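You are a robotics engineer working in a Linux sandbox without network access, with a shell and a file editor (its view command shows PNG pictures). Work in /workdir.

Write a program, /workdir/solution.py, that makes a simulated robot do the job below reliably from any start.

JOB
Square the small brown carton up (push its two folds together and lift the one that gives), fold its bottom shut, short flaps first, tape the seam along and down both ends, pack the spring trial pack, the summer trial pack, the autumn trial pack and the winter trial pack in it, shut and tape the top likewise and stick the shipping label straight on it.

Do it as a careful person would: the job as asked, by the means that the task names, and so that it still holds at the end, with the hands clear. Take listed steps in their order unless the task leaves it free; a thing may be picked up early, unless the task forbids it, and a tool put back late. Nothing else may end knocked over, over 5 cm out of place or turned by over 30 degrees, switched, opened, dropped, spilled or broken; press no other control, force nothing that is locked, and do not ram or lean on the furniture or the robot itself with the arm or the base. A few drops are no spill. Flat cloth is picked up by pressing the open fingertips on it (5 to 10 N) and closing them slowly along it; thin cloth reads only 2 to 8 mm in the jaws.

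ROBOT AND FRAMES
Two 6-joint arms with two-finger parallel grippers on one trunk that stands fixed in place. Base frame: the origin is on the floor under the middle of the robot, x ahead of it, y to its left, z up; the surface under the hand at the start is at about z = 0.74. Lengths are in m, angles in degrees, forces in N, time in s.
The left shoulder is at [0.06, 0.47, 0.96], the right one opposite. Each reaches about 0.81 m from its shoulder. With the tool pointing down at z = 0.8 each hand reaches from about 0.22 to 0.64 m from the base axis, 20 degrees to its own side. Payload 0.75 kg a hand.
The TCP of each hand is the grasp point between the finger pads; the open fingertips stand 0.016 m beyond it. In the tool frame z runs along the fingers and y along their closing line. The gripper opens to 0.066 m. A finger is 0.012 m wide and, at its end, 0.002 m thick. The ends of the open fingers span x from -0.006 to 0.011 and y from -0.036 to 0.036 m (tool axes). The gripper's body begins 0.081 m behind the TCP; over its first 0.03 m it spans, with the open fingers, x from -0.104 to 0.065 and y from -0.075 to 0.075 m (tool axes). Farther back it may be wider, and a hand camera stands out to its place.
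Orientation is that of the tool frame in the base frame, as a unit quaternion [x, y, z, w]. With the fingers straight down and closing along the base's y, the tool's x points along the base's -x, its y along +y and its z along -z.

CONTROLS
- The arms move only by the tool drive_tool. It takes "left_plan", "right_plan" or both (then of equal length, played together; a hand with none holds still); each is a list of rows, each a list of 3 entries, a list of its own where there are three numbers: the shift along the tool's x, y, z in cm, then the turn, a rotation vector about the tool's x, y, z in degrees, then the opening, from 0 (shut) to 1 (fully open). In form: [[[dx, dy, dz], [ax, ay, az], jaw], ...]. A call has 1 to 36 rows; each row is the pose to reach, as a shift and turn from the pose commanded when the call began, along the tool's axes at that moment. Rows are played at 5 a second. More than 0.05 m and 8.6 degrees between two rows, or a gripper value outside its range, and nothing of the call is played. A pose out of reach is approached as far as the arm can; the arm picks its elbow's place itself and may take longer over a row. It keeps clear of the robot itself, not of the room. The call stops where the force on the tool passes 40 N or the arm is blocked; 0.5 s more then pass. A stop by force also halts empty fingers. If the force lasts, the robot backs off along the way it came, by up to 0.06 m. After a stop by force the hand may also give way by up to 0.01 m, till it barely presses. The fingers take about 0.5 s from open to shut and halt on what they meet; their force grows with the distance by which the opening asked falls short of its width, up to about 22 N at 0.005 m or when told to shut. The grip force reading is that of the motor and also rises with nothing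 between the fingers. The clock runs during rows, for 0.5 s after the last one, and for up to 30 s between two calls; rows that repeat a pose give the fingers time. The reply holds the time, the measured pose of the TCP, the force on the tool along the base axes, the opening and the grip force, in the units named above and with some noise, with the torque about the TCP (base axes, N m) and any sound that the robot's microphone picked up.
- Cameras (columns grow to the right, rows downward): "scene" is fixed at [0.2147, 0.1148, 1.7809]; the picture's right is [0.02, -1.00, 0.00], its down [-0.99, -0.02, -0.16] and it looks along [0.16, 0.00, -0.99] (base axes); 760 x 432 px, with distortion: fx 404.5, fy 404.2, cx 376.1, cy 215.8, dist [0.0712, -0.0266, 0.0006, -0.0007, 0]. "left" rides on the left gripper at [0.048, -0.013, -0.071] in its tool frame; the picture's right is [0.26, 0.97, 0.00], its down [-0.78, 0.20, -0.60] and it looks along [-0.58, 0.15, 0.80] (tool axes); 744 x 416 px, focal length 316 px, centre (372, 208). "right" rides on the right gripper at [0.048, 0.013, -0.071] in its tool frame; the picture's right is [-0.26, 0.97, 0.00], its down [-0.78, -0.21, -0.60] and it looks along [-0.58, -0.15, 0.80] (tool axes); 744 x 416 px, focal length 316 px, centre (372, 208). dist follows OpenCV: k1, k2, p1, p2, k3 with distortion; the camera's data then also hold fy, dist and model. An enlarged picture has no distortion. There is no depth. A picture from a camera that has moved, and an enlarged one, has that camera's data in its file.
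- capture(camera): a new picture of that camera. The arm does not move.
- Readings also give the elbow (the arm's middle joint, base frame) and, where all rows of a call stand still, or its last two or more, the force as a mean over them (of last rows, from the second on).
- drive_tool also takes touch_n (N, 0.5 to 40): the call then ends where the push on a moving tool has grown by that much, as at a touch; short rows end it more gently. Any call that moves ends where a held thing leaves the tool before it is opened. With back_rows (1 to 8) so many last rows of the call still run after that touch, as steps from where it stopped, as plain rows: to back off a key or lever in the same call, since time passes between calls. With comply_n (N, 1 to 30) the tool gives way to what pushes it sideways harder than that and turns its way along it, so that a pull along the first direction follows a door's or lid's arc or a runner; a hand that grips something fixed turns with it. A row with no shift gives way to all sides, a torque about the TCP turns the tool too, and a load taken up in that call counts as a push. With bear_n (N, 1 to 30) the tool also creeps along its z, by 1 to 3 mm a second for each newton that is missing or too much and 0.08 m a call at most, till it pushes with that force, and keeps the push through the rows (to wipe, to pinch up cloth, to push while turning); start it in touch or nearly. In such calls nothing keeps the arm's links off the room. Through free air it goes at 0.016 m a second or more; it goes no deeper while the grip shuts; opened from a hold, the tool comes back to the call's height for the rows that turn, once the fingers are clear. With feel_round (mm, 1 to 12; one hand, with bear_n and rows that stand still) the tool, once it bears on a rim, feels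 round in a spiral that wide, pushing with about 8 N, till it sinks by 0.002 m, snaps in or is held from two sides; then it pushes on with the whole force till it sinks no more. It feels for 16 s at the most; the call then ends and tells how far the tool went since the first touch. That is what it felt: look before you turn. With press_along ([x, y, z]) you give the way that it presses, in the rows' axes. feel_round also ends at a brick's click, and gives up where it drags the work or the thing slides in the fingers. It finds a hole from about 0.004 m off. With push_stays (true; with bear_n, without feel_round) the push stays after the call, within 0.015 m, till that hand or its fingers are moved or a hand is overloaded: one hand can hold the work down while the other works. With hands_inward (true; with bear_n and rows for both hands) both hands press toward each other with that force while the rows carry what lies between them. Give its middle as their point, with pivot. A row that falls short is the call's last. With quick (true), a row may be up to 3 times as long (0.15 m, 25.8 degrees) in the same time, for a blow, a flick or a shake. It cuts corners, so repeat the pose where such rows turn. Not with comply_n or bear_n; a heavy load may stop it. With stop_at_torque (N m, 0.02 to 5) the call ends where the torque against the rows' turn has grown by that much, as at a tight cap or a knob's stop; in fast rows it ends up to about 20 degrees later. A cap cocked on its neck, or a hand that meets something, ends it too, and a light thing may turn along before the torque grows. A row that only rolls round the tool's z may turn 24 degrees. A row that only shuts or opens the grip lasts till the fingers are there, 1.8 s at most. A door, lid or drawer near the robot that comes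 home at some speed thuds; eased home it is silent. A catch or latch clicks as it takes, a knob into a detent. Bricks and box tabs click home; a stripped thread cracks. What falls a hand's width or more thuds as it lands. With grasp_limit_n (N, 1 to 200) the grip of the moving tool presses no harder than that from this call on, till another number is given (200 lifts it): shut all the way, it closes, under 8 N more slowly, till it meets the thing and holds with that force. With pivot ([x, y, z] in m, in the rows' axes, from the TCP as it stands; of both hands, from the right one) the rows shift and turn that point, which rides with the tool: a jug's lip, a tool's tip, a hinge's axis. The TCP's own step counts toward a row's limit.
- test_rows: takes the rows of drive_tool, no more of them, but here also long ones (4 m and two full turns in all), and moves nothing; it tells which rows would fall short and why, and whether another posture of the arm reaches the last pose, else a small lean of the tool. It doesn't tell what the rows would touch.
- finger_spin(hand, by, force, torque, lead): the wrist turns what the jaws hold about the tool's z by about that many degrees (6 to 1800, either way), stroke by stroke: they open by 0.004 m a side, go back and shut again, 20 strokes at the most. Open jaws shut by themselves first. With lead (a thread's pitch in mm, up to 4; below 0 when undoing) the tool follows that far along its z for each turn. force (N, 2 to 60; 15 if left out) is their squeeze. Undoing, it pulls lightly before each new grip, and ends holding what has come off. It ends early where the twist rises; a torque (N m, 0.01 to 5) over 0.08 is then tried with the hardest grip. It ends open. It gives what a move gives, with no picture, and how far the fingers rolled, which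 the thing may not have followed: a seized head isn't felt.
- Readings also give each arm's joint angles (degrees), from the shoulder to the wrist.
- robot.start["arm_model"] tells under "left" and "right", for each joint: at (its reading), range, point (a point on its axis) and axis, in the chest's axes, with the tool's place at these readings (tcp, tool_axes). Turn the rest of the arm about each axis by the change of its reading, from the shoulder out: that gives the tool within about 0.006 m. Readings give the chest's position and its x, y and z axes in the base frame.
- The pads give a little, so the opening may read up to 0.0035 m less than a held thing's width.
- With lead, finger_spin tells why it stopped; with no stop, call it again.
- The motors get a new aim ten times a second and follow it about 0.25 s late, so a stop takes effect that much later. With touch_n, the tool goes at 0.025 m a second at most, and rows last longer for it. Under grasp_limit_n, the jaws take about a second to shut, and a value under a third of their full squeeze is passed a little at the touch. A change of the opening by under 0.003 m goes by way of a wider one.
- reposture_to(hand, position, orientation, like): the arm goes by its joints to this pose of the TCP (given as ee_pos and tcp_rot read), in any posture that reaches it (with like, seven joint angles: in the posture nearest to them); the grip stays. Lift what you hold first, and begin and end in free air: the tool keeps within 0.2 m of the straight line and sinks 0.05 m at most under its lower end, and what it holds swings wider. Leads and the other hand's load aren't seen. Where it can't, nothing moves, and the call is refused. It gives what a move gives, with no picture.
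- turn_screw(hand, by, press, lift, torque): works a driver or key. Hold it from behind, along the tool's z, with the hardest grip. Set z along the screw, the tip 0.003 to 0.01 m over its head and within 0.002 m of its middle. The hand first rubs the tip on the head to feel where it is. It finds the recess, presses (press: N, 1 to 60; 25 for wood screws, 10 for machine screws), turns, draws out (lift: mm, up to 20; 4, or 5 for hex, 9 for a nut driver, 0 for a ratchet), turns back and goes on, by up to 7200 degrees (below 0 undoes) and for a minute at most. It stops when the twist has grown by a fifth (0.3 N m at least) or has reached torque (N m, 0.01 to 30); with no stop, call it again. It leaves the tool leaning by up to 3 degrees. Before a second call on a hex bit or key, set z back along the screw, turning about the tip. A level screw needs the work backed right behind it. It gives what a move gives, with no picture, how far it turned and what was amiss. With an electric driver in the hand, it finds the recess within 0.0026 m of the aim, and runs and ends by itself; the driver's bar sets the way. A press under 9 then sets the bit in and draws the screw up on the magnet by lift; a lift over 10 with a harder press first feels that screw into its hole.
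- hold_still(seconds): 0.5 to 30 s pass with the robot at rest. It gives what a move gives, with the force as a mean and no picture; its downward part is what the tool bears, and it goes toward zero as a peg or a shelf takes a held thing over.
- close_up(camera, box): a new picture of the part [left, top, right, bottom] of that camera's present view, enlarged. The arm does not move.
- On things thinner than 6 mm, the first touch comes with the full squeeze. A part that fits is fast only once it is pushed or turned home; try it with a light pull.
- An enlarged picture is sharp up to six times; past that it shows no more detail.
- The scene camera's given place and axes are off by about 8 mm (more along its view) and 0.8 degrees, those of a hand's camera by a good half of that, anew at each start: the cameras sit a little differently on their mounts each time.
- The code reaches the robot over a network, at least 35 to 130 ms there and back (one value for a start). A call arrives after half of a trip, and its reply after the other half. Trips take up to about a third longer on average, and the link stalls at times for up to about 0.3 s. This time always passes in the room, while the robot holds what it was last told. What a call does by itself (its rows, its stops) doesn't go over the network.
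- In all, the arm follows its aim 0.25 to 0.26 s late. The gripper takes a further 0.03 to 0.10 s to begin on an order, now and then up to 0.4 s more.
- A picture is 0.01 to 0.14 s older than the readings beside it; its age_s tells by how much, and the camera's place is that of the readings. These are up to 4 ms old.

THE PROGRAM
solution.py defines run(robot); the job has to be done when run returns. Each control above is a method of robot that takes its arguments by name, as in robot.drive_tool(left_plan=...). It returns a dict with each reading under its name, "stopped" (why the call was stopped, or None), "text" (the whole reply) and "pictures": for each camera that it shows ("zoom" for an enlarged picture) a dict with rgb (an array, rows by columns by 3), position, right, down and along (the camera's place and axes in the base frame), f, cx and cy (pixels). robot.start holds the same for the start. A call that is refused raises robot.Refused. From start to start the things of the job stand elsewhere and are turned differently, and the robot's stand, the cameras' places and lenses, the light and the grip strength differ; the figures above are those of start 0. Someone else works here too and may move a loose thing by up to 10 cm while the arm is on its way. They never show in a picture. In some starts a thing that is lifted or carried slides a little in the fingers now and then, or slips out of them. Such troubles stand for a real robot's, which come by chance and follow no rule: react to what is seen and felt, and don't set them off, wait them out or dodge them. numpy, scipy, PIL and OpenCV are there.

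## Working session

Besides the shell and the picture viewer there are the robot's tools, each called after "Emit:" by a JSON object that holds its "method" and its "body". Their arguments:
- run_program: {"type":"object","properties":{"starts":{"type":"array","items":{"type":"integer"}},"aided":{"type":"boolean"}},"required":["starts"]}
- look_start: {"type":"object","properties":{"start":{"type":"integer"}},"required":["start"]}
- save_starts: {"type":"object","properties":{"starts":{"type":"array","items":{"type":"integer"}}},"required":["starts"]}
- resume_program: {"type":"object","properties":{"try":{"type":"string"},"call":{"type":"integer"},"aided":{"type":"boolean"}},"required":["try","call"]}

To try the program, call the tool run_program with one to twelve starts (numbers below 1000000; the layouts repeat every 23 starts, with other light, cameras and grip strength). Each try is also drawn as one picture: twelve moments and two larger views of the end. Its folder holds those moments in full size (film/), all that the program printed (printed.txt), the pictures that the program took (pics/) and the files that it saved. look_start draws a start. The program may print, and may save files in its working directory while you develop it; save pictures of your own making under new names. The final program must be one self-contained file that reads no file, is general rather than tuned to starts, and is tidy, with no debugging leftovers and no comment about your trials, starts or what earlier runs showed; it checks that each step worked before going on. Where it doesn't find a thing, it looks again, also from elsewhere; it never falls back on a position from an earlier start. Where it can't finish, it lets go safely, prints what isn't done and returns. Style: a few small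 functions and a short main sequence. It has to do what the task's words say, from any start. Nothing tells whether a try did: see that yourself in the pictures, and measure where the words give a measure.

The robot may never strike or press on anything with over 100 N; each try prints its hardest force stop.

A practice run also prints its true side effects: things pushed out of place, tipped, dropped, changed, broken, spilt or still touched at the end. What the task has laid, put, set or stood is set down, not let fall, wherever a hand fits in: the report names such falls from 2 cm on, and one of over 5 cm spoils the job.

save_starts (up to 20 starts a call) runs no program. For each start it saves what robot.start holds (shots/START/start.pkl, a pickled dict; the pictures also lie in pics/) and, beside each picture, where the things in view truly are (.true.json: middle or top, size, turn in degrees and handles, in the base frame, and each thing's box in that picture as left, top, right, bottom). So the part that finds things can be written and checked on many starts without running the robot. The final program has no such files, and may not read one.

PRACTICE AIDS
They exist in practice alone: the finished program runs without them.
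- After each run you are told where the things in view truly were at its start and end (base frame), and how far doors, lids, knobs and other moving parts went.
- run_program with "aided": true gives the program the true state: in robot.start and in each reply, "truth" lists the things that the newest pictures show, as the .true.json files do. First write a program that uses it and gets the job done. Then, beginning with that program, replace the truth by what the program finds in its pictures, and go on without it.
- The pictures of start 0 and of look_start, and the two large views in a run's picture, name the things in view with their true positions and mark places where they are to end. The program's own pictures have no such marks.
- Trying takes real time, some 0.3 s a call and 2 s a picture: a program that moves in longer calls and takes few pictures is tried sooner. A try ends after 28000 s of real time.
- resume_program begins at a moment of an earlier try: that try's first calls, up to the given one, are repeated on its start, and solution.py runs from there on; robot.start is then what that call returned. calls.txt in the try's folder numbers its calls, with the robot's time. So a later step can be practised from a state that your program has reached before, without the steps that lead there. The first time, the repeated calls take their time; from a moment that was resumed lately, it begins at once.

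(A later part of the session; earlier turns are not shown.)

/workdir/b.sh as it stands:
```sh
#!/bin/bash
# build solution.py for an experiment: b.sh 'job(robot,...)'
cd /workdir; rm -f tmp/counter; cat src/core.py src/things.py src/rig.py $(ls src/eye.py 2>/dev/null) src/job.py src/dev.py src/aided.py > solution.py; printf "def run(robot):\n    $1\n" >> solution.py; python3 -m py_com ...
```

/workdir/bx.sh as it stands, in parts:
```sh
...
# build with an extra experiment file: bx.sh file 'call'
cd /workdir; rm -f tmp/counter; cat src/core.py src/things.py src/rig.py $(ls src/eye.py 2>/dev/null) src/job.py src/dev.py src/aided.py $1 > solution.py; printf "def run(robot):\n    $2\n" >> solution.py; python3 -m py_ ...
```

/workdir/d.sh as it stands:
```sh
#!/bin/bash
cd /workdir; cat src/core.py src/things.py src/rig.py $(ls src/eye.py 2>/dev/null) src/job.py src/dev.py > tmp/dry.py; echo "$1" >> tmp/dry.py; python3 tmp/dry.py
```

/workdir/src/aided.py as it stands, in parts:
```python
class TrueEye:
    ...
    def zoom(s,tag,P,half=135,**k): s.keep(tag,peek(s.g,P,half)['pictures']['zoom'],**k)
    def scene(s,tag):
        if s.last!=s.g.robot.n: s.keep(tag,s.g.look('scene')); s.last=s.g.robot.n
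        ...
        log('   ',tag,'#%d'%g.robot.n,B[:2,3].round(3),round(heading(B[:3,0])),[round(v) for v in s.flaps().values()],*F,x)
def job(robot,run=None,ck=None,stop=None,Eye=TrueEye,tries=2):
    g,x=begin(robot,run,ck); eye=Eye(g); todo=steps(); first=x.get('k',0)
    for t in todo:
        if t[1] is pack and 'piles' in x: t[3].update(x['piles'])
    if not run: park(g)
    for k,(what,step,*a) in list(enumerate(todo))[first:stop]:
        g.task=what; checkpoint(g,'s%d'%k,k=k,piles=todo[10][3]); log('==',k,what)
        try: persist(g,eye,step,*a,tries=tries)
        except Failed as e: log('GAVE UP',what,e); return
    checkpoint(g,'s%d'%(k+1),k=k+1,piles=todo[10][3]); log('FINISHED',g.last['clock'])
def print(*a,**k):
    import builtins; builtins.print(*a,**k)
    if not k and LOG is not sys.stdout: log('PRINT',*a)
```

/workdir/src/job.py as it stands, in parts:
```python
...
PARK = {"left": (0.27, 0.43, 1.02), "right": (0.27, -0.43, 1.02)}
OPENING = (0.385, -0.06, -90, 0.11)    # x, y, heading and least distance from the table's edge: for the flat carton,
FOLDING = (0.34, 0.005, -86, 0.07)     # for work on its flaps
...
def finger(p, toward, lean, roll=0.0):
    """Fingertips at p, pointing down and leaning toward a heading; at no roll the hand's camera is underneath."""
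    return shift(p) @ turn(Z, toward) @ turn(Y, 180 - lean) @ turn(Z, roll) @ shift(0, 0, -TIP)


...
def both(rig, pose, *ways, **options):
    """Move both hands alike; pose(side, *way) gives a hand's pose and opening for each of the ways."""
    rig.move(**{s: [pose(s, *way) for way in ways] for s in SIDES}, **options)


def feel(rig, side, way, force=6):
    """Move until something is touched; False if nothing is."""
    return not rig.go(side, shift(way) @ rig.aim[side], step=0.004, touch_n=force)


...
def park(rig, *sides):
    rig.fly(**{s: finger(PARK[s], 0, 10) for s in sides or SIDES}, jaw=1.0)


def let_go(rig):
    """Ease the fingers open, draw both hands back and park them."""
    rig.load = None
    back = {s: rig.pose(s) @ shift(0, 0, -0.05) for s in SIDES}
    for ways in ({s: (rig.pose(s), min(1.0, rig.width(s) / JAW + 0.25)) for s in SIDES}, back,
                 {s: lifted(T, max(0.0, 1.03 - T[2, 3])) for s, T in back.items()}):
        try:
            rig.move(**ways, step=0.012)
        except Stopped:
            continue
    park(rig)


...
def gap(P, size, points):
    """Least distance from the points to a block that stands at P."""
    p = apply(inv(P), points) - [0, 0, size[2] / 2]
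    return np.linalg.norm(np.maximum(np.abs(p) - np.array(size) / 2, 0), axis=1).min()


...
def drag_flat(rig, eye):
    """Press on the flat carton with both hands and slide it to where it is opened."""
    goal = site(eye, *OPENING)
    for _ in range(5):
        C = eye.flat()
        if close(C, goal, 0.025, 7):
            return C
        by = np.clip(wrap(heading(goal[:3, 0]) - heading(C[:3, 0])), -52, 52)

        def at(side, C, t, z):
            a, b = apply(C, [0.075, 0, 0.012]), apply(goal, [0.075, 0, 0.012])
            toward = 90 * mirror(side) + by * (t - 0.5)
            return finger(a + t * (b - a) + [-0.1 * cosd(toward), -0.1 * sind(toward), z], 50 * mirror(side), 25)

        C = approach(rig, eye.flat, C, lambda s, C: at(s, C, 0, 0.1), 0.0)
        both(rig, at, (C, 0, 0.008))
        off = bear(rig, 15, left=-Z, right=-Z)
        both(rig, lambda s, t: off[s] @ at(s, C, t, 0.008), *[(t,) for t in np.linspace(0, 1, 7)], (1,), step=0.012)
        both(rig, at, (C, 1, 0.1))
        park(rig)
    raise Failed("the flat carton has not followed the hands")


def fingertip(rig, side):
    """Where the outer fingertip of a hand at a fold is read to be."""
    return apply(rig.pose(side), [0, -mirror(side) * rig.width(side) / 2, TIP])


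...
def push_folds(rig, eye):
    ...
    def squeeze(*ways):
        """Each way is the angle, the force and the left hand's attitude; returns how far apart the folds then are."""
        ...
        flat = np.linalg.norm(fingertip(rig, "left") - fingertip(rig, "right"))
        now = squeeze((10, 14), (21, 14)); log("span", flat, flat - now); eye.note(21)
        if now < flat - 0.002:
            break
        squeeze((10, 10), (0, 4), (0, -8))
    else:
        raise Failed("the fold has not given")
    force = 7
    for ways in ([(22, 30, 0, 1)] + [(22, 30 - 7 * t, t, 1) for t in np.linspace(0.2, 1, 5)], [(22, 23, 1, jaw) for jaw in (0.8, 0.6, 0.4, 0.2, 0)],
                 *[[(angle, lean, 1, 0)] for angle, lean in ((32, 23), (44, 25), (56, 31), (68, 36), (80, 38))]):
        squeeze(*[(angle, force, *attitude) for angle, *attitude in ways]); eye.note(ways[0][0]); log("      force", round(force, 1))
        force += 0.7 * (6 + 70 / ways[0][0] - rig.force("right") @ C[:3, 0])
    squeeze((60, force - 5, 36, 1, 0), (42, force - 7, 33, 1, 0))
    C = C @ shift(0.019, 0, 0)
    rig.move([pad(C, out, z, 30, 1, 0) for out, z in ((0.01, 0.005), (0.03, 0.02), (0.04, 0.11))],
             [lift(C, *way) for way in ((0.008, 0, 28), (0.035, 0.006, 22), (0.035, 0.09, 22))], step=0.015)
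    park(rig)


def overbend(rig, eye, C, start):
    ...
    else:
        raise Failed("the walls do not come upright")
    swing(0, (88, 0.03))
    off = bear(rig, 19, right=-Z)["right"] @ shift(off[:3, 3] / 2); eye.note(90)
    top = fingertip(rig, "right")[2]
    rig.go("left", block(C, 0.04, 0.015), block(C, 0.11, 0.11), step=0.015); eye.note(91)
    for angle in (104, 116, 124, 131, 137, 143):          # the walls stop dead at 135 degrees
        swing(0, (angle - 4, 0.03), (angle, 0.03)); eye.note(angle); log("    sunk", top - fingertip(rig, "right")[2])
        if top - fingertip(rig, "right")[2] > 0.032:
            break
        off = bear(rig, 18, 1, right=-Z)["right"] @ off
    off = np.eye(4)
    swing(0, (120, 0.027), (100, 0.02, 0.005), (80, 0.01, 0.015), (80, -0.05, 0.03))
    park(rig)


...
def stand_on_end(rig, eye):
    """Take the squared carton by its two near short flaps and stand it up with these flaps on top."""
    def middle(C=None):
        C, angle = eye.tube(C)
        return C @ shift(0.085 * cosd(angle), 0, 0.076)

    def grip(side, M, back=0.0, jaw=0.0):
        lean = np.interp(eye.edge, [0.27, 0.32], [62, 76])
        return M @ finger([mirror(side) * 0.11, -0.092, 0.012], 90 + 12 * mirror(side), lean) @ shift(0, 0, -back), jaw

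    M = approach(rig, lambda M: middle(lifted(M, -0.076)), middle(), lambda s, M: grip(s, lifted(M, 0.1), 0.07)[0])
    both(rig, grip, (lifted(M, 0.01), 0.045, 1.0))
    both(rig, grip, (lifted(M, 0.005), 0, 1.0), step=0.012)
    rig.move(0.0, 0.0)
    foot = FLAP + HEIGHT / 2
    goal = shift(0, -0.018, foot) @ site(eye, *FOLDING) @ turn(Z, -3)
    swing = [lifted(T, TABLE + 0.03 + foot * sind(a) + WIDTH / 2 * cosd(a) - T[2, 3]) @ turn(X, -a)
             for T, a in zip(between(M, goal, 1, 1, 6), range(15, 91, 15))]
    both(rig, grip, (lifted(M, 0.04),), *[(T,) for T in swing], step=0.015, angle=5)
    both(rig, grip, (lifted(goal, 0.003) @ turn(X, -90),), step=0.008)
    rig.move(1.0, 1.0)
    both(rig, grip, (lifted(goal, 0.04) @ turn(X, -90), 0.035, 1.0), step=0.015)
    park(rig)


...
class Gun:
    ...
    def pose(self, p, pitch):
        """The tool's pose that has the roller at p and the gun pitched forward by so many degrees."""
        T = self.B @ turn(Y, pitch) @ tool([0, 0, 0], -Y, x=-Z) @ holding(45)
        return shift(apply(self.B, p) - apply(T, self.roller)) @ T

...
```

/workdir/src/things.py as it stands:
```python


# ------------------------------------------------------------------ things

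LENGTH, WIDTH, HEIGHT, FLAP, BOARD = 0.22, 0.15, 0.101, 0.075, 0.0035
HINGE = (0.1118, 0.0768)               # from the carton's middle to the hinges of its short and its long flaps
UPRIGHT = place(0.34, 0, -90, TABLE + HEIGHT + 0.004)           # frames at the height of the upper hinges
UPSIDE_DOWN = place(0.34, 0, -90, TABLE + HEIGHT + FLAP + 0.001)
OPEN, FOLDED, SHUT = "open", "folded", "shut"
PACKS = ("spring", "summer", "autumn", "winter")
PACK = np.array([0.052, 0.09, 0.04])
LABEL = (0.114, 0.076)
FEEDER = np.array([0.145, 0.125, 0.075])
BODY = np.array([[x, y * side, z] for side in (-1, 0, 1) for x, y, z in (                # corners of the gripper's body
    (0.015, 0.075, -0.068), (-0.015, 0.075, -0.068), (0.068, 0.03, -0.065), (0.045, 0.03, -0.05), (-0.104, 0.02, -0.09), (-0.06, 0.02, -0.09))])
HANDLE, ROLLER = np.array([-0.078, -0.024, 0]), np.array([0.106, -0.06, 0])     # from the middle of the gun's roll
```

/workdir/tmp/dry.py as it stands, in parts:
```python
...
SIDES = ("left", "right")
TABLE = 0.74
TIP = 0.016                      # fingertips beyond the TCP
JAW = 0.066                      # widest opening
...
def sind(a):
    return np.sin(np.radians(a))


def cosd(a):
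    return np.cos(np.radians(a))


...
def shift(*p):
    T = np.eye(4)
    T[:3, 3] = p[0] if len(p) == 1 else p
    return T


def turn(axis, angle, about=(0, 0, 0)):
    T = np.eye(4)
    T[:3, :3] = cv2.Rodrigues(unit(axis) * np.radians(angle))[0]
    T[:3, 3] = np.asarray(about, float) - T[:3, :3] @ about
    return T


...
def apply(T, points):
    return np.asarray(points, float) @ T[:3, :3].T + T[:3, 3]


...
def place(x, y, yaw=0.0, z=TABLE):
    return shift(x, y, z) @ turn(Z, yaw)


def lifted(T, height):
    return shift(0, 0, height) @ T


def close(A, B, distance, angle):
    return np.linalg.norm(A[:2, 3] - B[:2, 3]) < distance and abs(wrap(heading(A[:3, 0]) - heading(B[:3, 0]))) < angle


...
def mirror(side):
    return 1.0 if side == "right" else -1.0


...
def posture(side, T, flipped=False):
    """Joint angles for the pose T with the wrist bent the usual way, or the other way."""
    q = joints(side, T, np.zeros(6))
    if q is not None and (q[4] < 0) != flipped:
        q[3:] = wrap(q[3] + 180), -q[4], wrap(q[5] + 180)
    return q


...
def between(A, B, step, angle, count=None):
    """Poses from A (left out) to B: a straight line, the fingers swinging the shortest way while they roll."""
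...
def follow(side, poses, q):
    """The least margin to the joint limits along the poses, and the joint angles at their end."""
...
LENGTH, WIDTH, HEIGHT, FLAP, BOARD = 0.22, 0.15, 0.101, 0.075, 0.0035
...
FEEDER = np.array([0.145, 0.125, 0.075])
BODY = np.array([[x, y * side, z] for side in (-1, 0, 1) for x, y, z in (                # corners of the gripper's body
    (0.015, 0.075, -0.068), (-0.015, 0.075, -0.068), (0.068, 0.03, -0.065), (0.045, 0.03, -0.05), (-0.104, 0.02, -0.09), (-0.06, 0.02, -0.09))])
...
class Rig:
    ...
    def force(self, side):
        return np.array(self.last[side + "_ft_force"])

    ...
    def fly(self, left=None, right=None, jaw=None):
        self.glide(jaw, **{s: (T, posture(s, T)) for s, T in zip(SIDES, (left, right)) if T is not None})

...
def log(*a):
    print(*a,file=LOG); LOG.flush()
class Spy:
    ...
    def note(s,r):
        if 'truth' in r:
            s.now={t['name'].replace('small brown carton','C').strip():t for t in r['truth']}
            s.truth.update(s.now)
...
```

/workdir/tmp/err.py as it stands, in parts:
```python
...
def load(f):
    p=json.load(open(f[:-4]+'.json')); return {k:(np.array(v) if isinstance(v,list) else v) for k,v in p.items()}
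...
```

```bash
cd /workdir; for r in runs/085_*; do echo $r; sed -n '/== 4/,$p' $r/log.txt | cut -c1-150 | grep -v "^   in\|force [-0-9]" | uniq | head -48; done
```

```text
runs/085_start1
== 4 squaring the carton up
  tube [ 0.471 -0.083] -66 2
  tube [ 0.417 -0.059] -87 2
{'left': np.float64(0.0012018020881434666), 'right': np.float64(0.0007948244265961746)}
h 0.002138779873231633 [-0.0192 -0.0128  0.0029] [-0.0041  0.0084  0.0011]
    0 2 [ 0.418 -0.056] -87 [ 2 17  6] [ -1 -18   5]
span 0.37505189740117084 0.004523507669523696
    21 17 [ 0.413 -0.06 ] -87 [-5 24  3] [  0 -18   0]
    22 19 [ 0.406 -0.067] -84 [-2 11 11] [  3 -14   1]
  #75 drive_tool: stopped in row 7 (left hand): the force on the tool passed its limit at 40 N (the readings | 
PRINT square up: stopped in row 7 (left hand): the force on the tool passed its limit at 40 N (the readings are from after the stop); the commanded po
  tube [ 0.398 -0.061] -83 3
  tube [ 0.407 -0.055] -87 2
{'left': np.float64(0.0011656958265617856), 'right': np.float64(0.0008568638334258694)}
h 0.0019924011329812696 [-0.0193 -0.0128  0.0032] [-0.0029  0.0043  0.0009]
    0 2 [ 0.407 -0.054] -86 [ 3 18  7] [ -1 -18   2]
span 0.37502712104521635 0.005089129029371142
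    21 18 [ 0.4  -0.06] -85 [-5 24  4] [  1 -17   0]
    22 20 [ 0.393 -0.067] -83 [-3 11 10] [  3 -13   1]
    22 20 [ 0.389 -0.064] -82 [-9 16 10] [  2 -12   0]
    32 27 [ 0.393 -0.067] -83 [-9 16 11] [ 1 -8  0]
    44 39 [ 0.398 -0.071] -83 [-9 19 12] [ 4 -8  3]
    56 49 [ 0.401 -0.072] -84 [-2 14 13] [ -2 -12   7]
    68 69 [ 0.402 -0.075] -84 [1 6 6] [-3 -4  3]
    80 83 [ 0.401 -0.078] -84 [3 3 3] [-4 -7  4]
  tube [ 0.402 -0.077] -84 29
    56 59 [ 0.4   -0.064] -84 [ 1  1 13] [ 0 -6  0]
    65 65 [ 0.402 -0.063] -82 [ 0  2 14] [ -1 -13   5]
    81 82 [ 0.402 -0.064] -83 [ 1  0 12] [-1 -9  7]
    90 93 [ 0.405 -0.065] -81 [-2  3  9] [ -4 -17  19]
    91 97 [ 0.402 -0.053] -83 [ 4 -3 -3] [ 2 -1  8]
    104 107 [ 0.402 -0.053] -83 [ 4 -3 -2] [ 0 -1  6]
    sunk 0.009213318082838429
    116 125 [ 0.4   -0.059] -83 [ 3 -1 -3] [-2  0  4]
    sunk 0.02978717980530743
    124 135 [ 0.401 -0.065] -84 [2 0 0] [-5 -7 14]
    sunk 0.046236893249682165
  tube [ 0.404 -0.069] -83 83
CK s5 call 163 t 223.2
== 5 standing it on end
  tube [ 0.404 -0.069] -83 83
  LIMIT right -0.9 [ 0.2723 -0.2182  0.8562] [  80.   22.  153. -117.   71.  176.]
  #168 drive_tool:  | left hand out of reach, approached as far as the arm can: row 4 (row 4: the arm would meet the robot's body; short by 0.011 m an
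PRINT stand on end: a pose is out of reach
  tube [ 0.404 -0.069] -83 83
  LIMIT right -0.9 [ 0.2723 -0.2182  0.8562] [  80.   22.  153. -117.   71.  176.]
  #177 drive_tool:  | left hand out of reach, approached as far as the arm can: row 4 (row 4: the arm would meet the robot's body; short by 0.013 m an
PRINT stand on end: a pose is out of reach
runs/085_start10
== 4 squaring the carton up
  tube [ 0.309 -0.091] -56 2
  tube [ 0.362 -0.068] -85 2
{'left': np.float64(0.0006310409370063885), 'right': np.float64(0.0025048728891927663)}
h 0.002861236901136488 [-0.0153 -0.0082  0.0038] [-0.0037  0.0073  0.0011]
    0 2 [ 0.361 -0.061] -84 [ 1 17  6] [  1 -18   3]
span 0.37291570440670857 0.006014303364094975
    21 18 [ 0.357 -0.063] -84 [-2 22  4] [  1 -16  -1]
    22 19 [ 0.351 -0.07 ] -82 [-1 11  8] [  2 -13   0]
    22 19 [ 0.343 -0.068] -80 [-7 14  8] [ 3 -9  0]
    32 27 [ 0.347 -0.071] -81 [-7 16  8] [ 2 -9  0]
    44 36 [ 0.352 -0.075] -81 [-8 19 12] [  4 -10   4]
    56 44 [ 0.355 -0.077] -82 [-5 17 13] [ -2 -16  10]
    68 51 [ 0.357 -0.076] -81 [-7 15 13] [ -6 -18  15]
    80 59 [ 0.363 -0.074] -80 [-6  9 13] [ -8 -20  23]
  tube [ 0.361 -0.075] -82 18
    56 58 [ 0.363 -0.058] -81 [-2  2 12] [ -6 -14  13]
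    64 65 [ 0.366 -0.057] -79 [-3  5 15] [ -4 -20  14]
    75 77 [ 0.367 -0.057] -78 [-2  5 14] [ -2 -19  16]
    89 94 [ 0.367 -0.059] -79 [-3  5  8] [ -7 -19  14]
    90 96 [ 0.37 -0.06] -78 [-5  9 10] [ -9 -26  20]
    91 105 [ 0.373 -0.06 ] -79 [ 3 -2 -2] [ 0 -2  6]
    104 114 [ 0.371 -0.059] -79 [ 3 -3 -3] [ 0 -3  4]
    sunk 0.012028672294608689
    116 127 [ 0.371 -0.059] -79 [ 3 -2 -2] [-2 -2  4]
    sunk 0.030092638647377434
    124 135 [ 0.37  -0.059] -79 [ 3  0 -1] [-6 -9 11]
    sunk 0.04437079771326513
  tube [ 0.372 -0.066] -78 84
CK s5 call 105 t 136.1
== 5 standing it on end
  tube [ 0.372 -0.066] -78 84
  #111 drive_tool:  | left hand out of reach, approached as far as the arm can: row 3 (row 3: the arm would meet the robot's body; short by 0.01 m and
PRINT stand on end: a pose is out of reach
  tube [ 0.375 -0.063] -77 83
  #121 drive_tool: stopped in row 4 (right hand): the force on the tool passed its limit at 44 N (the reading | left hand out of reach, approached as 
PRINT stand on end: stopped in row 4 (right hand): the force on the tool passed its limit at 44 N (the readings are from after the stop) (hand on the 
GAVE UP standing it on end stopped in row 4 (right hand): the force on the tool passed its limit at 44 N (the readings are from after the stop) (hand 
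runs/085_start20
== 4 squaring the carton up
  tube [ 0.4   -0.045] -90 2
{'left': np.float64(0.00023342934298820062), 'right': np.float64(0.00159581473989856)}
h 0.0027563228025319075 [-0.0182 -0.0118  0.0025] [-0.0041  0.0077  0.0016]
    0 2 [ 0.401 -0.041] -90 [ 6 17  6] [ -3 -20   1]
span 0.3747400155232981 0.0061125568933635965
    21 19 [ 0.396 -0.044] -90 [-1 22  3] [ -1 -17   0]
    22 21 [ 0.389 -0.05 ] -87 [-2 11  4] [  2 -12   2]
    22 21 [ 0.383 -0.048] -86 [-9 17  9] [  2 -12   1]
    32 28 [ 0.387 -0.051] -87 [-6 16  8] [ 1 -9  0]
    44 40 [ 0.392 -0.055] -88 [-7 18 13] [ 4 -8  4]
    56 49 [ 0.394 -0.056] -88 [-2 15 10] [ -4 -14   8]
    68 68 [ 0.396 -0.059] -88 [1 7 5] [-4 -6  4]
    80 82 [ 0.395 -0.061] -89 [2 4 3] [-3 -4  2]
  tube [ 0.396 -0.062] -88 29
    58 60 [ 0.397 -0.047] -88 [ 1  0 10] [ 0 -6  0]
    69 69 [ 0.399 -0.048] -87 [ 0  0 11] [-2 -8  3]
    83 84 [ 0.399 -0.048] -87 [ 1  0 10] [-3 -6  3]
    90 93 [ 0.402 -0.048] -85 [-1  0  9] [ -2 -13  22]
    91 95 [ 0.404 -0.045] -86 [ 4 -2 -2] [ 3 -3 13]
    104 108 [ 0.403 -0.044] -86 [ 4 -3 -3] [ 0 -1 10]
    sunk 0.009766489838999748
    116 128 [ 0.396 -0.054] -86 [ 3 -2 -2] [-3 -2  4]
    sunk 0.03414140894656548
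  tube [ 0.399 -0.048] -86 71
CK s5 call 90 t 121.1
== 5 standing it on end
  tube [ 0.399 -0.048] -86 71
CK s6 call 102 t 143.5
FINISHED 143.5
runs/085_start8
== 4 squaring the carton up
  tube [ 0.406 -0.104] -81 2
  tube [ 0.384 -0.068] -87 2
{'left': np.float64(0.0042291442882926855), 'right': np.float64(0.0007873046962830754)}
h 0.0015322602381147021 [-0.0182 -0.0057  0.0035] [-0.0034  0.0028  0.0011]
    0 2 [ 0.382 -0.065] -86 [ 2 17  7] [  1 -20   4]
span 0.37947749082576776 0.004913077531464305
    21 17 [ 0.379 -0.066] -87 [-2 23  3] [  0 -18   1]
    22 19 [ 0.371 -0.073] -84 [-2 13 10] [  2 -13   0]
    22 19 [ 0.364 -0.071] -83 [-11  17  13] [  3 -11   0]
    32 27 [ 0.368 -0.074] -84 [-9 18 12] [ 1 -8 -1]
    44 39 [ 0.373 -0.079] -83 [-8 18 14] [ 5 -8  3]
    56 48 [ 0.375 -0.08 ] -84 [-4 16 16] [ -2 -13   8]
    68 67 [ 0.376 -0.082] -84 [-3  9 11] [-2 -4  1]
    80 82 [ 0.377 -0.085] -84 [0 8 8] [-5 -5  3]
  tube [ 0.377 -0.084] -84 28
    54 58 [ 0.379 -0.072] -83 [-4  6 13] [ 0 -9  2]
    62 64 [ 0.381 -0.072] -81 [-2  6 14] [ -1 -15   7]
    77 80 [ 0.385 -0.069] -81 [-4  4 13] [  0 -13   9]
    83 89 [ 0.385 -0.069] -83 [-7  9 17] [ -4 -16   3]
    90 91 [ 0.387 -0.068] -84 [-6 12 12] [ -8 -22  20]
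    91 93 [ 0.38  -0.051] -84 [ 4 -2 -2] [-1 -4  6]
    104 103 [ 0.38  -0.049] -84 [ 3 -2 -3] [-2 -3  7]
    sunk 0.007296060621025391
    116 118 [ 0.38  -0.049] -84 [ 2 -2 -2] [-2  0  7]
    sunk 0.021265542458426046
    124 133 [ 0.378 -0.062] -84 [ 2  0 -4] [-4 -4 10]
    sunk 0.04200471399487582
  tube [ 0.38  -0.069] -83 78
CK s5 call 119 t 155.7
== 5 standing it on end
  tube [ 0.38  -0.069] -83 78
  #125 drive_tool:  | left hand out of reach, approached as far as the arm can: row 3 (row 3: the arm would meet the robot's body; short by 0.013 m an
PRINT stand on end: a pose is out of reach
  #127 drive_tool:  | right hand out of reach, approached as far as the arm can: row 1 (row 1: the arm would meet the robot's body; short by 0.006 m a
  tube [ 0.38  -0.069] -83 78
  #135 drive_tool:  | right hand out of reach, approached as far as the arm can: row 2 (row 2: the arm would meet the robot's body; short by 0.004 m a
PRINT stand on end: a pose is out of reach
GAVE UP standing it on end a pose is out of reach
```

```bash
cd /workdir; cat > tmp/t1.py <<'E'
def grip(side, M, lean, back=0.0, zz=0.012, v=0.092, sw=12):
    return M @ finger([mirror(side) * 0.11, -v, zz], 90 + sw * mirror(side), lean) @ shift(0, 0, -back)
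def clear(T):
    p=apply(T,BODY); d=np.maximum(np.stack([p[:,0]-0.19,p[:,2]-0.825],1),-1); 
    return np.where((d>0).all(1),np.hypot(*d.T),d.max(1)).min()
def test(x,y,h,edge,lean,zz=0.012,v=0.092,back=0.045,up=0.01):
    M=place(x,y,h)@shift(0.085*cosd(80),0,0.076); foot=FLAP+HEIGHT/2
    goal=shift(0,-0.018,foot)@place(max(0.34,edge+0.07),0.005,-86)@turn(Z,-3)
    swing=[lifted(T,TABLE+0.03+foot*sind(a)+WIDTH/2*cosd(a)-T[2,3])@turn(X,-a) for T,a in zip(between(M,goal,1,1,6),range(15,91,15))]
    out=[]
    for s in SIDES:
        G=lambda M,b=0: grip(s,M,lean,b,zz,v)
        P=[G(lifted(M,0.1),0.07),G(lifted(M,up),back),G(lifted(M,0.005)),G(lifted(M,0.04))]+[G(T) for T in swing]+[G(goal@turn(X,-90)),G(lifted(goal,0.04)@turn(X,-90),0.035)]
        q=posture(s,P[0]); w=[];el=[]
        for A,B in zip(P,P[1:]):
            m,q=follow(s,between(A,B,0.02,5),q); w.append(m); el.append(q[2])
        out.append('%s m%.0f(%d) el%.0f clear %.0f'%(s[0],min(w),np.argmin(w),min(el),1000*min(clear(T) for T in P)))
    print((x,y,h,edge,lean,zz),*out)
test(0.399,-0.048,-86,0.2,62); test(0.38,-0.069,-83,0.25,62); test(0.404,-0.069,-83,0.31,73);test(0.372,-0.066,-78,0.2,62)
print()
for x in (0.39,0.41,0.43,0.45):
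  for h in (-95,-82):
    for edge,lean in ((0.2,56),(0.2,62),(0.31,62),(0.31,68)):
        test(x,-0.06,h,edge,lean)
E
./d.sh "$(cat tmp/t1.py)"
```

```text
(0.399, -0.048, -86, 0.2, 62, 0.012) l m14(10) el45 clear 4 r m13(1) el50 clear 12
(0.38, -0.069, -83, 0.25, 62, 0.012) l m14(10) el45 clear -14 r m7(1) el50 clear 6
(0.404, -0.069, -83, 0.31, 73, 0.012) l m19(10) el43 clear -15 r m-2(1) el48 clear -5
(0.372, -0.066, -78, 0.2, 62, 0.012) l m14(10) el45 clear -14 r m4(1) el50 clear 11

(0.39, -0.06, -95, 0.2, 56, 0.012) l m7(10) el36 clear 7 r m7(10) el42 clear -3
(0.39, -0.06, -95, 0.2, 62, 0.012) l m14(10) el45 clear 9 r m14(10) el50 clear -9
(0.39, -0.06, -95, 0.31, 62, 0.012) l m-99(10) el29 clear 9 r m3(10) el26 clear -9
(0.39, -0.06, -95, 0.31, 68, 0.012) l m12(10) el33 clear -3 r m12(1) el40 clear -6
(0.39, -0.06, -82, 0.2, 56, 0.012) l m7(10) el36 clear -3 r m7(10) el42 clear 17
(0.39, -0.06, -82, 0.2, 62, 0.012) l m14(10) el45 clear -10 r m8(1) el50 clear 12
(0.39, -0.06, -82, 0.31, 62, 0.012) l m-99(10) el29 clear -10 r m3(10) el26 clear 12
(0.39, -0.06, -82, 0.31, 68, 0.012) l m12(10) el33 clear -7 r m2(1) el40 clear -3
(0.41, -0.06, -95, 0.2, 56, 0.012) l m7(10) el36 clear 27 r m7(10) el42 clear 9
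(0.41, -0.06, -95, 0.2, 62, 0.012) l m14(10) el45 clear 12 r m14(10) el50 clear 11
(0.41, -0.06, -95, 0.31, 62, 0.012) l m-99(10) el29 clear 12 r m3(10) el26 clear 11
(0.41, -0.06, -95, 0.31, 68, 0.012) l m12(10) el33 clear -3 r m13(1) el40 clear -3
(0.41, -0.06, -82, 0.2, 56, 0.012) l m7(10) el36 clear 9 r m7(10) el42 clear 27
(0.41, -0.06, -82, 0.2, 62, 0.012) l m14(10) el45 clear 10 r m8(1) el50 clear 12
(0.41, -0.06, -82, 0.31, 62, 0.012) l m-99(10) el29 clear 10 r m3(10) el26 clear 12
(0.41, -0.06, -82, 0.31, 68, 0.012) l m12(10) el33 clear -3 r m2(1) el40 clear 2
(0.43, -0.06, -95, 0.2, 56, 0.012) l m7(10) el36 clear 29 r m7(10) el42 clear 27
(0.43, -0.06, -95, 0.2, 62, 0.012) l m14(10) el45 clear 16 r m14(10) el50 clear 12
(0.43, -0.06, -95, 0.31, 62, 0.012) l m-99(10) el29 clear 16 r m3(10) el26 clear 12
(0.43, -0.06, -95, 0.31, 68, 0.012) l m12(10) el33 clear 12 r m13(10) el40 clear -3
(0.43, -0.06, -82, 0.2, 56, 0.012) l m7(10) el36 clear 27 r m7(10) el42 clear 35
(0.43, -0.06, -82, 0.2, 62, 0.012) l m14(10) el45 clear 12 r m8(1) el50 clear 25
(0.43, -0.06, -82, 0.31, 62, 0.012) l m-99(10) el29 clear 12 r m3(10) el26 clear 25
(0.43, -0.06, -82, 0.31, 68, 0.012) l m12(10) el33 clear -3 r m3(1) el40 clear 22
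(0.45, -0.06, -95, 0.2, 56, 0.012) l m7(10) el36 clear 42 r m7(10) el42 clear 30
(0.45, -0.06, -95, 0.2, 62, 0.012) l m14(10) el45 clear 33 r m14(10) el50 clear 17
(0.45, -0.06, -95, 0.31, 62, 0.012) l m-99(10) el29 clear 33 r m3(10) el26 clear 17
(0.45, -0.06, -95, 0.31, 68, 0.012) l m12(10) el33 clear 32 r m13(10) el40 clear 13
(0.45, -0.06, -82, 0.2, 56, 0.012) l m7(10) el36 clear 29 r m7(10) el42 clear 50
(0.45, -0.06, -82, 0.2, 62, 0.012) l m14(10) el45 clear 16 r m9(1) el50 clear 43
(0.45, -0.06, -82, 0.31, 62, 0.012) l m-99(10) el29 clear 16 r m3(10) el26 clear 43
(0.45, -0.06, -82, 0.31, 68, 0.012) l m12(10) el33 clear 12 r m4(1) el40 clear 42
```

```bash
cd /workdir; cat > tmp/t2.py <<'E'
import json,glob
def pad(C, out, z, lean=30, rolled=0.0, jaw=1.0):
    T = finger([-LENGTH / 2 - out - 0.005 * rolled, 0, z], -20 * min(rolled, 2 - rolled), lean, -90 + 80 * min(rolled, 1))
    return C @ T @ shift(0, -jaw * JAW / 2, 0)
I=np.eye(4)
for lean in (23,31,38):
  for jaw in (1,0):
    T=pad(I,0,0.003,lean,1,jaw); b=apply(T,BODY); w=np.degrees(np.arctan2(b[:,2],b[:,0]+0.11)).min()
    print(lean,jaw,apply(T,[0,-jaw*0.033,TIP]).round(3),apply(T,[0,jaw*0.033,TIP]).round(3),'wall limit',w.round(),'low',b[:,2].min().round(3),posture('left',place(0.44,-0.06,-92)@T).round())
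for k in range(23):
    t={d['name']:d for d in json.load(open(glob.glob('shots/%d/pics/*scene.true.json'%k)[0]))}
    f=t.get('label feeder'); l=t.get('shipping label')
    if not l: continue
    L=place(l['centre'][0],l['centre'][1],l['yaw']+90); F=L@shift(0.014,0,0)
    C=place(0.45 if k in(1,14,19,22) else 0.43,-0.06,-94)
    g=[gap(F,FEEDER,apply(T,BODY)) for T in (pad(C,0.042,0.01),pad(C,0.0,0.0),pad(C,0.0,0,23,0.5),pad(C,0,0,38,1),C@finger([-0.126,0,0],-10,38,-60),C@finger([-0.22,0,0.11],-10,38,-60))]
    print(k,l['centre'],l['yaw'],np.round(g,3))
E
./d.sh "$(cat tmp/t2.py)"
```

```text
23 1 [-0.127 -0.065  0.007] [-0.115  0.     0.003] wall limit 71.0 low 0.047 [ 41.  48.  78.  29.  50. -79.]
23 0 [-0.115  0.     0.003] [-0.115  0.     0.003] wall limit 69.0 low 0.044 [ 39.  53.  67.  27.  56. -77.]
31 1 [-0.128 -0.064  0.009] [-0.115  0.     0.003] wall limit 79.0 low 0.037 [ 38.  48.  81.  40.  50. -90.]
31 0 [-0.115  0.     0.003] [-0.115  0.     0.003] wall limit 76.0 low 0.034 [ 36.  53.  70.  38.  55. -87.]
38 1 [-0.129 -0.064  0.01 ] [-0.115  0.     0.003] wall limit 85.0 low 0.026 [  35.   49.   82.   50.   52. -100.]
38 0 [-0.115  0.     0.003] [-0.115  0.     0.003] wall limit 82.0 low 0.022 [ 34.  54.  71.  47.  56. -96.]Traceback (most recent call last):
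  File "/workdir/tmp/dry.py", line 1262, in <module>
    t={d['name']:d for d in json.load(open(glob.glob('shots/%d/pics/*scene.true.json'%k)[0]))}
       ~^^^^^^^^
TypeError: string indices must be integers, not 'str'
```

```bash
cd /workdir; ls shots/0 shots/0/pics; head -c 700 shots/0/pics/*scene.true.json; cat shots/0/pics/*scene.json | head -c 600
```

```text
shots/0:
pics
start.pkl

shots/0/pics:
000_left.json
000_left.png
000_left.true.json
000_right.json
000_right.png
000_right.true.json
000_scene.json
000_scene.png
000_scene.true.json
{"time_s": 0.0, "things": [{"name": "small brown carton", "centre": [0.422, -0.049, 0.742], "size": [0.22, 0.101, 0.004], "yaw": -72.0, "tilt": 0, "foot_top_z": [0.74, 0.743]}, {"name": "spring trial pack", "centre": [0.416, 0.207, 0.76], "size": [0.052, 0.09, 0.04], "yaw": 101.0, "tilt": 0, "foot_top_z": [0.74, 0.78], "box": [329, 184, 356, 224]}, {"name": "small brown carton inside", "top": [0.38, -0.063, 0.818], "size": [0.208, 0.138], "yaw": -72.0}, {"name": "summer trial pack", "centre": [0.287, 0.164, 0.76], "size": [0.052, 0.09, 0.04], "yaw": -169.0, "tilt": 0, "foot_top_z": [0.74, 0.78], "box": [338, 241, 377, 268]}, {"name": "autumn trial pack", "centre": [0.307, 0.321, 0.76], "size{"position": [0.2147, 0.1148, 1.7809], "right": [0.0211, -0.9998, 0.0], "down": [-0.9866, -0.0208, -0.1621], "along": [0.162, 0.0034, -0.9868], "f": 404.5, "cx": 376.1, "cy": 215.8, "fy": 404.2, "dist": [0.0712, -0.0266, 0.0006, -0.0007, 0], "model": "radial", "age_s": 0.064}
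```

```bash
cd /workdir; sed -i "s/for d in json.load(open(glob.glob('shots\/%d\/pics\/\*scene.true.json'%k)\[0\]))}/for d in json.load(open(glob.glob('shots\/%d\/pics\/*scene.true.json'%k)[0]))['things']}/" tmp/t2.py; ./d.sh "$(cat tmp/t2.py)" | tail -23
```

```text
0 [0.596, 0.231, 0.815] -95.0 [0.057 0.088 0.084 0.069 0.034 0.069]
1 [0.652, 0.165, 0.815] -118.0 [0.035 0.055 0.076 0.061 0.041 0.102]
2 [0.555, 0.23, 0.815] -90.0 [0.035 0.056 0.056 0.033 0.008 0.057]
3 [0.565, 0.259, 0.815] -80.0 [0.06  0.085 0.085 0.062 0.037 0.057]
4 [0.604, 0.239, 0.815] -70.0 [0.053 0.084 0.105 0.09  0.06  0.067]
5 [0.625, 0.184, 0.815] -80.0 [0.044 0.05  0.092 0.077 0.056 0.077]
6 [0.603, 0.214, 0.815] -80.0 [0.038 0.064 0.083 0.068 0.043 0.069]
7 [0.555, 0.23, 0.815] -90.0 [0.035 0.056 0.056 0.033 0.008 0.057]
8 [0.575, 0.329, 0.815] -117.0 [0.132 0.171 0.173 0.143 0.122 0.067]
9 [0.588, 0.224, 0.815] -79.0 [0.042 0.071 0.078 0.064 0.031 0.062]
10 [0.526, 0.193, 0.815] -108.0 [0.    0.021 0.026 0.    0.    0.057]
11 [0.575, 0.172, 0.815] -97.0 [0.033 0.037 0.031 0.017 0.002 0.066]
12 [0.566, 0.208, 0.815] -107.0 [0.031 0.051 0.052 0.028 0.003 0.061]
13 [0.613, 0.222, 0.815] -72.0 [0.048 0.072 0.101 0.086 0.061 0.071]
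14 [0.674, 0.184, 0.815] -108.0 [0.049 0.072 0.103 0.087 0.068 0.111]
15 [0.617, 0.159, 0.815] -76.0 [0.037 0.038 0.082 0.067 0.043 0.08 ]
16 [0.615, 0.195, 0.815] -99.0 [0.037 0.063 0.076 0.061 0.037 0.08 ]
17 [0.605, 0.23, 0.815] -90.0 [0.053 0.087 0.091 0.079 0.04  0.072]
18 [0.588, 0.172, 0.815] -94.0 [0.033 0.037 0.042 0.026 0.016 0.068]
19 [0.664, 0.191, 0.815] -101.0 [0.046 0.068 0.098 0.083 0.064 0.1  ]
20 [0.555, 0.23, 0.815] -90.0 [0.035 0.056 0.056 0.033 0.008 0.057]
21 [0.543, 0.276, 0.815] -90.0 [0.051 0.091 0.097 0.062 0.048 0.057]
22 [0.575, 0.302, 0.815] -111.0 [0.096 0.136 0.14  0.107 0.089 0.057]
```

```bash
cd /workdir; sed -i '/^test(0.399/,$d' tmp/t1.py; cat >> tmp/t1.py <<'E'
for x in (0.37,0.385,0.40):
  for h in (-97,-80):
    for lean in (54,58):
        test(x,-0.06,h,0.2,lean,0.018,0.096,0.042,0.022)
for x in (0.42,0.44):
  for h in (-97,-80):
    for lean in (66,69):
        test(x,-0.06,h,0.315,lean,0.012,0.096,0.042,0.025)
E
./d.sh "$(cat tmp/t1.py)"
```

```text
(0.37, -0.06, -97, 0.2, 54, 0.018) l m1(10) el26 clear 7 r m2(10) el34 clear 7
(0.37, -0.06, -97, 0.2, 58, 0.018) l m7(10) el35 clear -1 r m7(10) el40 clear -1
(0.37, -0.06, -80, 0.2, 54, 0.018) l m1(10) el26 clear 7 r m2(10) el34 clear 7
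(0.37, -0.06, -80, 0.2, 58, 0.018) l m7(10) el35 clear -1 r m7(10) el40 clear -1
(0.385, -0.06, -97, 0.2, 54, 0.018) l m1(10) el26 clear 7 r m2(10) el34 clear 7
(0.385, -0.06, -97, 0.2, 58, 0.018) l m7(10) el35 clear 3 r m7(10) el40 clear -1
(0.385, -0.06, -80, 0.2, 54, 0.018) l m1(10) el26 clear 7 r m2(10) el34 clear 15
(0.385, -0.06, -80, 0.2, 58, 0.018) l m7(10) el35 clear -1 r m7(10) el40 clear 14
(0.4, -0.06, -97, 0.2, 54, 0.018) l m1(10) el26 clear 18 r m2(10) el34 clear 7
(0.4, -0.06, -97, 0.2, 58, 0.018) l m7(10) el35 clear 18 r m7(10) el40 clear -1
(0.4, -0.06, -80, 0.2, 54, 0.018) l m1(10) el26 clear 7 r m2(10) el34 clear 29
(0.4, -0.06, -80, 0.2, 58, 0.018) l m7(10) el35 clear -1 r m7(10) el40 clear 29
(0.42, -0.06, -97, 0.315, 66, 0.012) l m-99(10) el33 clear 16 r m7(10) el31 clear 16
(0.42, -0.06, -97, 0.315, 69, 0.012) l m11(10) el30 clear 10 r m12(10) el38 clear 9
(0.42, -0.06, -80, 0.315, 66, 0.012) l m-99(10) el33 clear 16 r m3(1) el31 clear 23
(0.42, -0.06, -80, 0.315, 69, 0.012) l m11(10) el30 clear 9 r m1(1) el38 clear 19
(0.44, -0.06, -97, 0.315, 66, 0.012) l m-99(10) el33 clear 29 r m7(10) el31 clear 16
(0.44, -0.06, -97, 0.315, 69, 0.012) l m11(10) el30 clear 26 r m12(10) el38 clear 9
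(0.44, -0.06, -80, 0.315, 66, 0.012) l m-99(10) el33 clear 16 r m3(1) el31 clear 39
(0.44, -0.06, -80, 0.315, 69, 0.012) l m11(10) el30 clear 9 r m1(1) el38 clear 38
```

```bash
cd /workdir; python3 - <<'E'
s=open('src/job.py').read()
s=s.replace("OPENING = (0.385, -0.06, -90, 0.11) ","OPENING = (0.405, -0.06, -93, 0.13) ")
s=s.replace("""        lean = np.interp(eye.edge, [0.27, 0.32], [62, 76])
        return M @ finger([mirror(side) * 0.11, -0.092, 0.012]""","""        lean = np.interp(eye.edge, [0.27, 0.315], [57, 68])
        return M @ finger([mirror(side) * 0.11, -0.095, 0.015]""")
s=s.replace("both(rig, grip, (lifted(M, 0.01), 0.045, 1.0))","both(rig, grip, (lifted(M, 0.022), 0.045, 1.0))")
s=s.replace("both(rig, grip, (lifted(goal, 0.04) @ turn(X, -90), 0.035, 1.0), step=0.015)","both(rig, grip, (shift(-0.012, 0, 0.05) @ goal @ turn(X, -82), 0.015, 1.0), step=0.015)")
s=s.replace("""    def pad(C, out, z, lean=30, rolled=0.0, jaw=1.0):""","""    def pad(C, out, z, lean=30, rolled=0.0):""")
s=s.replace("""        T = finger([-LENGTH / 2 - out - 0.005 * rolled, 0, z], -20 * min(rolled, 2 - rolled), lean, -90 + 80 * min(rolled, 1))
        return C @ T @ shift(0, -jaw * JAW / 2, 0), jaw""","""        T = finger([-LENGTH / 2 - out - 0.005 * rolled, 0, z], -20 * rolled, lean, 80 * rolled - 90)
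        return C @ T @ shift(0, -JAW / 2, 0), 1.0""")
old=s[s.index('    for ways in ([(22, 30, 0, 1)]'):s.index('    C = C @ shift(0.019, 0, 0)')]
new='''    for ways in ([(22, 30 - 7 * t, t) for t in np.linspace(0, 1, 6)], [(32, 23, 1)], [(44, 25, 1)], [(56, 31, 1)], [(68, 36, 1)], [(80, 38, 1)]):
        squeeze(*[(angle, force, *attitude) for angle, *attitude in ways]); eye.note(ways[0][0]); log("      force", round(force, 1))
        force += 0.7 * (6 + 70 / ways[0][0] - rig.force("right") @ C[:3, 0])
    squeeze((60, force - 5, 36, 1), (42, force - 7, 33, 1))
'''
s=s.replace(old,new)
s=s.replace("[pad(C, out, z, 30, 1, 0) for","[pad(C, out, z, 30, 1) for")
s=s.replace("if close(C, goal, 0.025, 7):","if close(C, goal, 0.02, 6):")
s=s.replace("if top - fingertip(rig, \"right\")[2] > 0.032:","if top - fingertip(rig, \"right\")[2] > 0.036:")
open('src/job.py','w').write(s)
E
sed -i 's/G(lifted(goal,0.04)@turn(X,-90),0.035)/G(shift(-0.012,0,0.05)@goal@turn(X,-82),0.015)/; /^for x in/,$d' tmp/t1.py; cat >> tmp/t1.py <<'E'
test(0.39,-0.06,-88,0.2,57,0.015,0.095,0.045,0.022);test(0.43,-0.06,-88,0.315,68,0.015,0.095,0.045,0.022)
E
./d.sh "$(cat tmp/t1.py)"; ./b.sh 'job(robot)'
```

```text
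(0.39, -0.06, -88, 0.2, 57, 0.015) l m18(8) el52 clear -2 r m17(8) el57 clear 0
(0.43, -0.06, -88, 0.315, 68, 0.015) l m21(8) el46 clear 12 r m8(1) el51 clear 13
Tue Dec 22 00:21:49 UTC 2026
```

```bash
cd /workdir; python3 - <<'E'
s=open('src/job.py').read()
s=s.replace("[0.27, 0.315], [57, 68])","[0.27, 0.315], [55, 68])")
s=s.replace('''    """Ease the fingers open, draw both hands back and park them."""
    rig.load = None
''','''    """Set down what is carried, ease the fingers open, draw both hands back and park them."""
    if rig.load:
        side, rig.load = rig.load[0], None
        feel(rig, side, (TABLE - rig.pose(side)[2, 3]) * Z, 8)
''')
open('src/job.py','w').write(s)
s=open('src/aided.py').read()
s=s.replace("    if not run: park(g)\n","    if not run:\n        park(g)\n        if cal: calib(g,eye)\n")
s=s.replace("tries=2):","tries=3,cal=False):")
s+='''
CAL=[(0.34,0.10,0.93,90,55,180),(0.36,0.07,0.95,90,78,180),(0.34,0.11,0.88,12,57,0),(0.42,0.10,0.89,40,60,0),(0.40,0.06,0.87,90,52,90),
     (0.30,0.05,0.86,100,45,0),(0.45,0.22,0.90,25,65,90),(0.46,0.12,0.88,60,45,-60),(0.33,0.26,0.88,0,45,0),(0.42,0.04,0.97,70,65,-90)]
def calpose(side,x,y,z,toward,lean,roll):
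    m=mirror(side); return finger([x,-m*y,z],m*toward,lean,m*roll if abs(roll)!=180 else 180)
def calib(g,eye):
    eye.scene('cal0')
    for c in CAL:
        g.fly(**{s:calpose(s,*c) for s in SIDES},jaw=0.0)
        for s in SIDES: eye.zoom('cal'+s,apply(g.pose(s),[0,0,-0.01]),65)
    park(g)
'''
open('src/aided.py','w').write(s)
E
./d.sh "$(sed -n '/^CAL=/,/^def calib/p' src/aided.py | head -n -1)
g=dry()
for c in CAL:
    g.fly(**{s:calpose(s,*c) for s in SIDES},jaw=0.0); print(c,[apply(g.pose(s),BODY)[:,2].min().round(3) for s in SIDES])
park(g)"
```

```text
  dry t5  l m49 f4 e99 [ 35  10 120  78  44  67] r m49 f4 e99 [ 35  10 120  78  44  67]
(0.34, 0.1, 0.93, 90, 55, 180) [np.float64(0.906), np.float64(0.906)]
  dry t6  l m50 f7 e99 [ 32  20 119 107  60  40] r m50 f7 e99 [ 32  20 119 107  60  40]
(0.36, 0.07, 0.95, 90, 78, 180) [np.float64(0.87), np.float64(0.87)]
  dry t12  l m45 f8 e99 [ 72  17 123 -88  47 130] r m45 f8 e99 [ 72  17 123 -88  47 130]
(0.34, 0.11, 0.88, 12, 57, 0) [np.float64(0.867), np.float64(0.867)]
  dry t14  l m10 f8 e99 [  49   16  125 -159   22  165] r m10 f8 e99 [  49   16  125 -159   22  165]
(0.42, 0.1, 0.89, 40, 60, 0) [np.float64(0.872), np.float64(0.872)]
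  dry t20  l m17 f8 e99 [ 35  27 104  76  42 -22] r m17 f8 e99 [ 35  27 104  76  42 -22]
(0.4, 0.06, 0.87, 90, 52, 90) [np.float64(0.863), np.float64(0.863)]
  dry t25  l m43 f4 e99 [  45   21  113   68   38 -108] r m43 f4 e99 [  45   21  113   68   38 -108]
(0.3, 0.05, 0.86, 100, 45, 0) [np.float64(0.869), np.float64(0.869)]
  dry t32  l m17 f8 e99 [  38   10  138 -158   34 -103] r m17 f8 e99 [  38   10  138 -158   34 -103]
(0.45, 0.22, 0.9, 25, 65, 90) [np.float64(0.868), np.float64(0.868)]
  dry t38  l m25 f8 e99 [  34   20  109   65   20 -142] r m25 f8 e99 [  34   20  109   65   20 -142]
(0.46, 0.12, 0.88, 60, 45, -60) [np.float64(0.888), np.float64(0.888)]
  dry t45  l m36 f8 e99 [ 61  -2 142 -73  40 120] r m36 f8 e99 [ 61  -2 142 -73  40 120]
(0.33, 0.26, 0.88, 0, 45, 0) [np.float64(0.889), np.float64(0.889)]
  dry t50  l m36 f4 e99 [ 50   7 126  15  34 136] r m36 f4 e99 [ 50   7 126  15  34 136]
  dry t55  l m23 f4 e99 [ 40  15 110 103  28 152] r m23 f4 e99 [ 40  15 110 103  28 152]
(0.42, 0.04, 0.97, 70, 65, -90) [np.float64(0.938), np.float64(0.938)]
  dry t62  l m27 f4 e99 [ 13 -35 126  -2  79  13] r m27 f4 e99 [ 13 -35 126  -2  79  13]
```

```bash
cd /workdir; python3 - <<'E'
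s=open('src/aided.py').read()
s=s.replace("(0.40,0.06,0.87,90,52,90)","(0.40,0.09,0.89,90,52,90)").replace("(0.30,0.05,0.86,100,45,0)","(0.30,0.09,0.88,100,45,0)").replace("(0.42,0.04,0.97,70,65,-90)","(0.42,0.09,0.97,70,65,-90)").replace("(0.34,0.11,0.88,12,57,0)","(0.36,0.13,0.90,12,57,0)")
s=s.replace("        g.fly(**{s:calpose(s,*c) for s in SIDES},jaw=0.0)\n","        try: g.fly(**{s:calpose(s,*c) for s in SIDES},jaw=0.0)\n        except Failed as e: log('CAL',c,e); continue\n")
open('src/aided.py','w').write(s)
E
./b.sh 'job(robot,cal=True)'
```

```text
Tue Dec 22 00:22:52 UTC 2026
```

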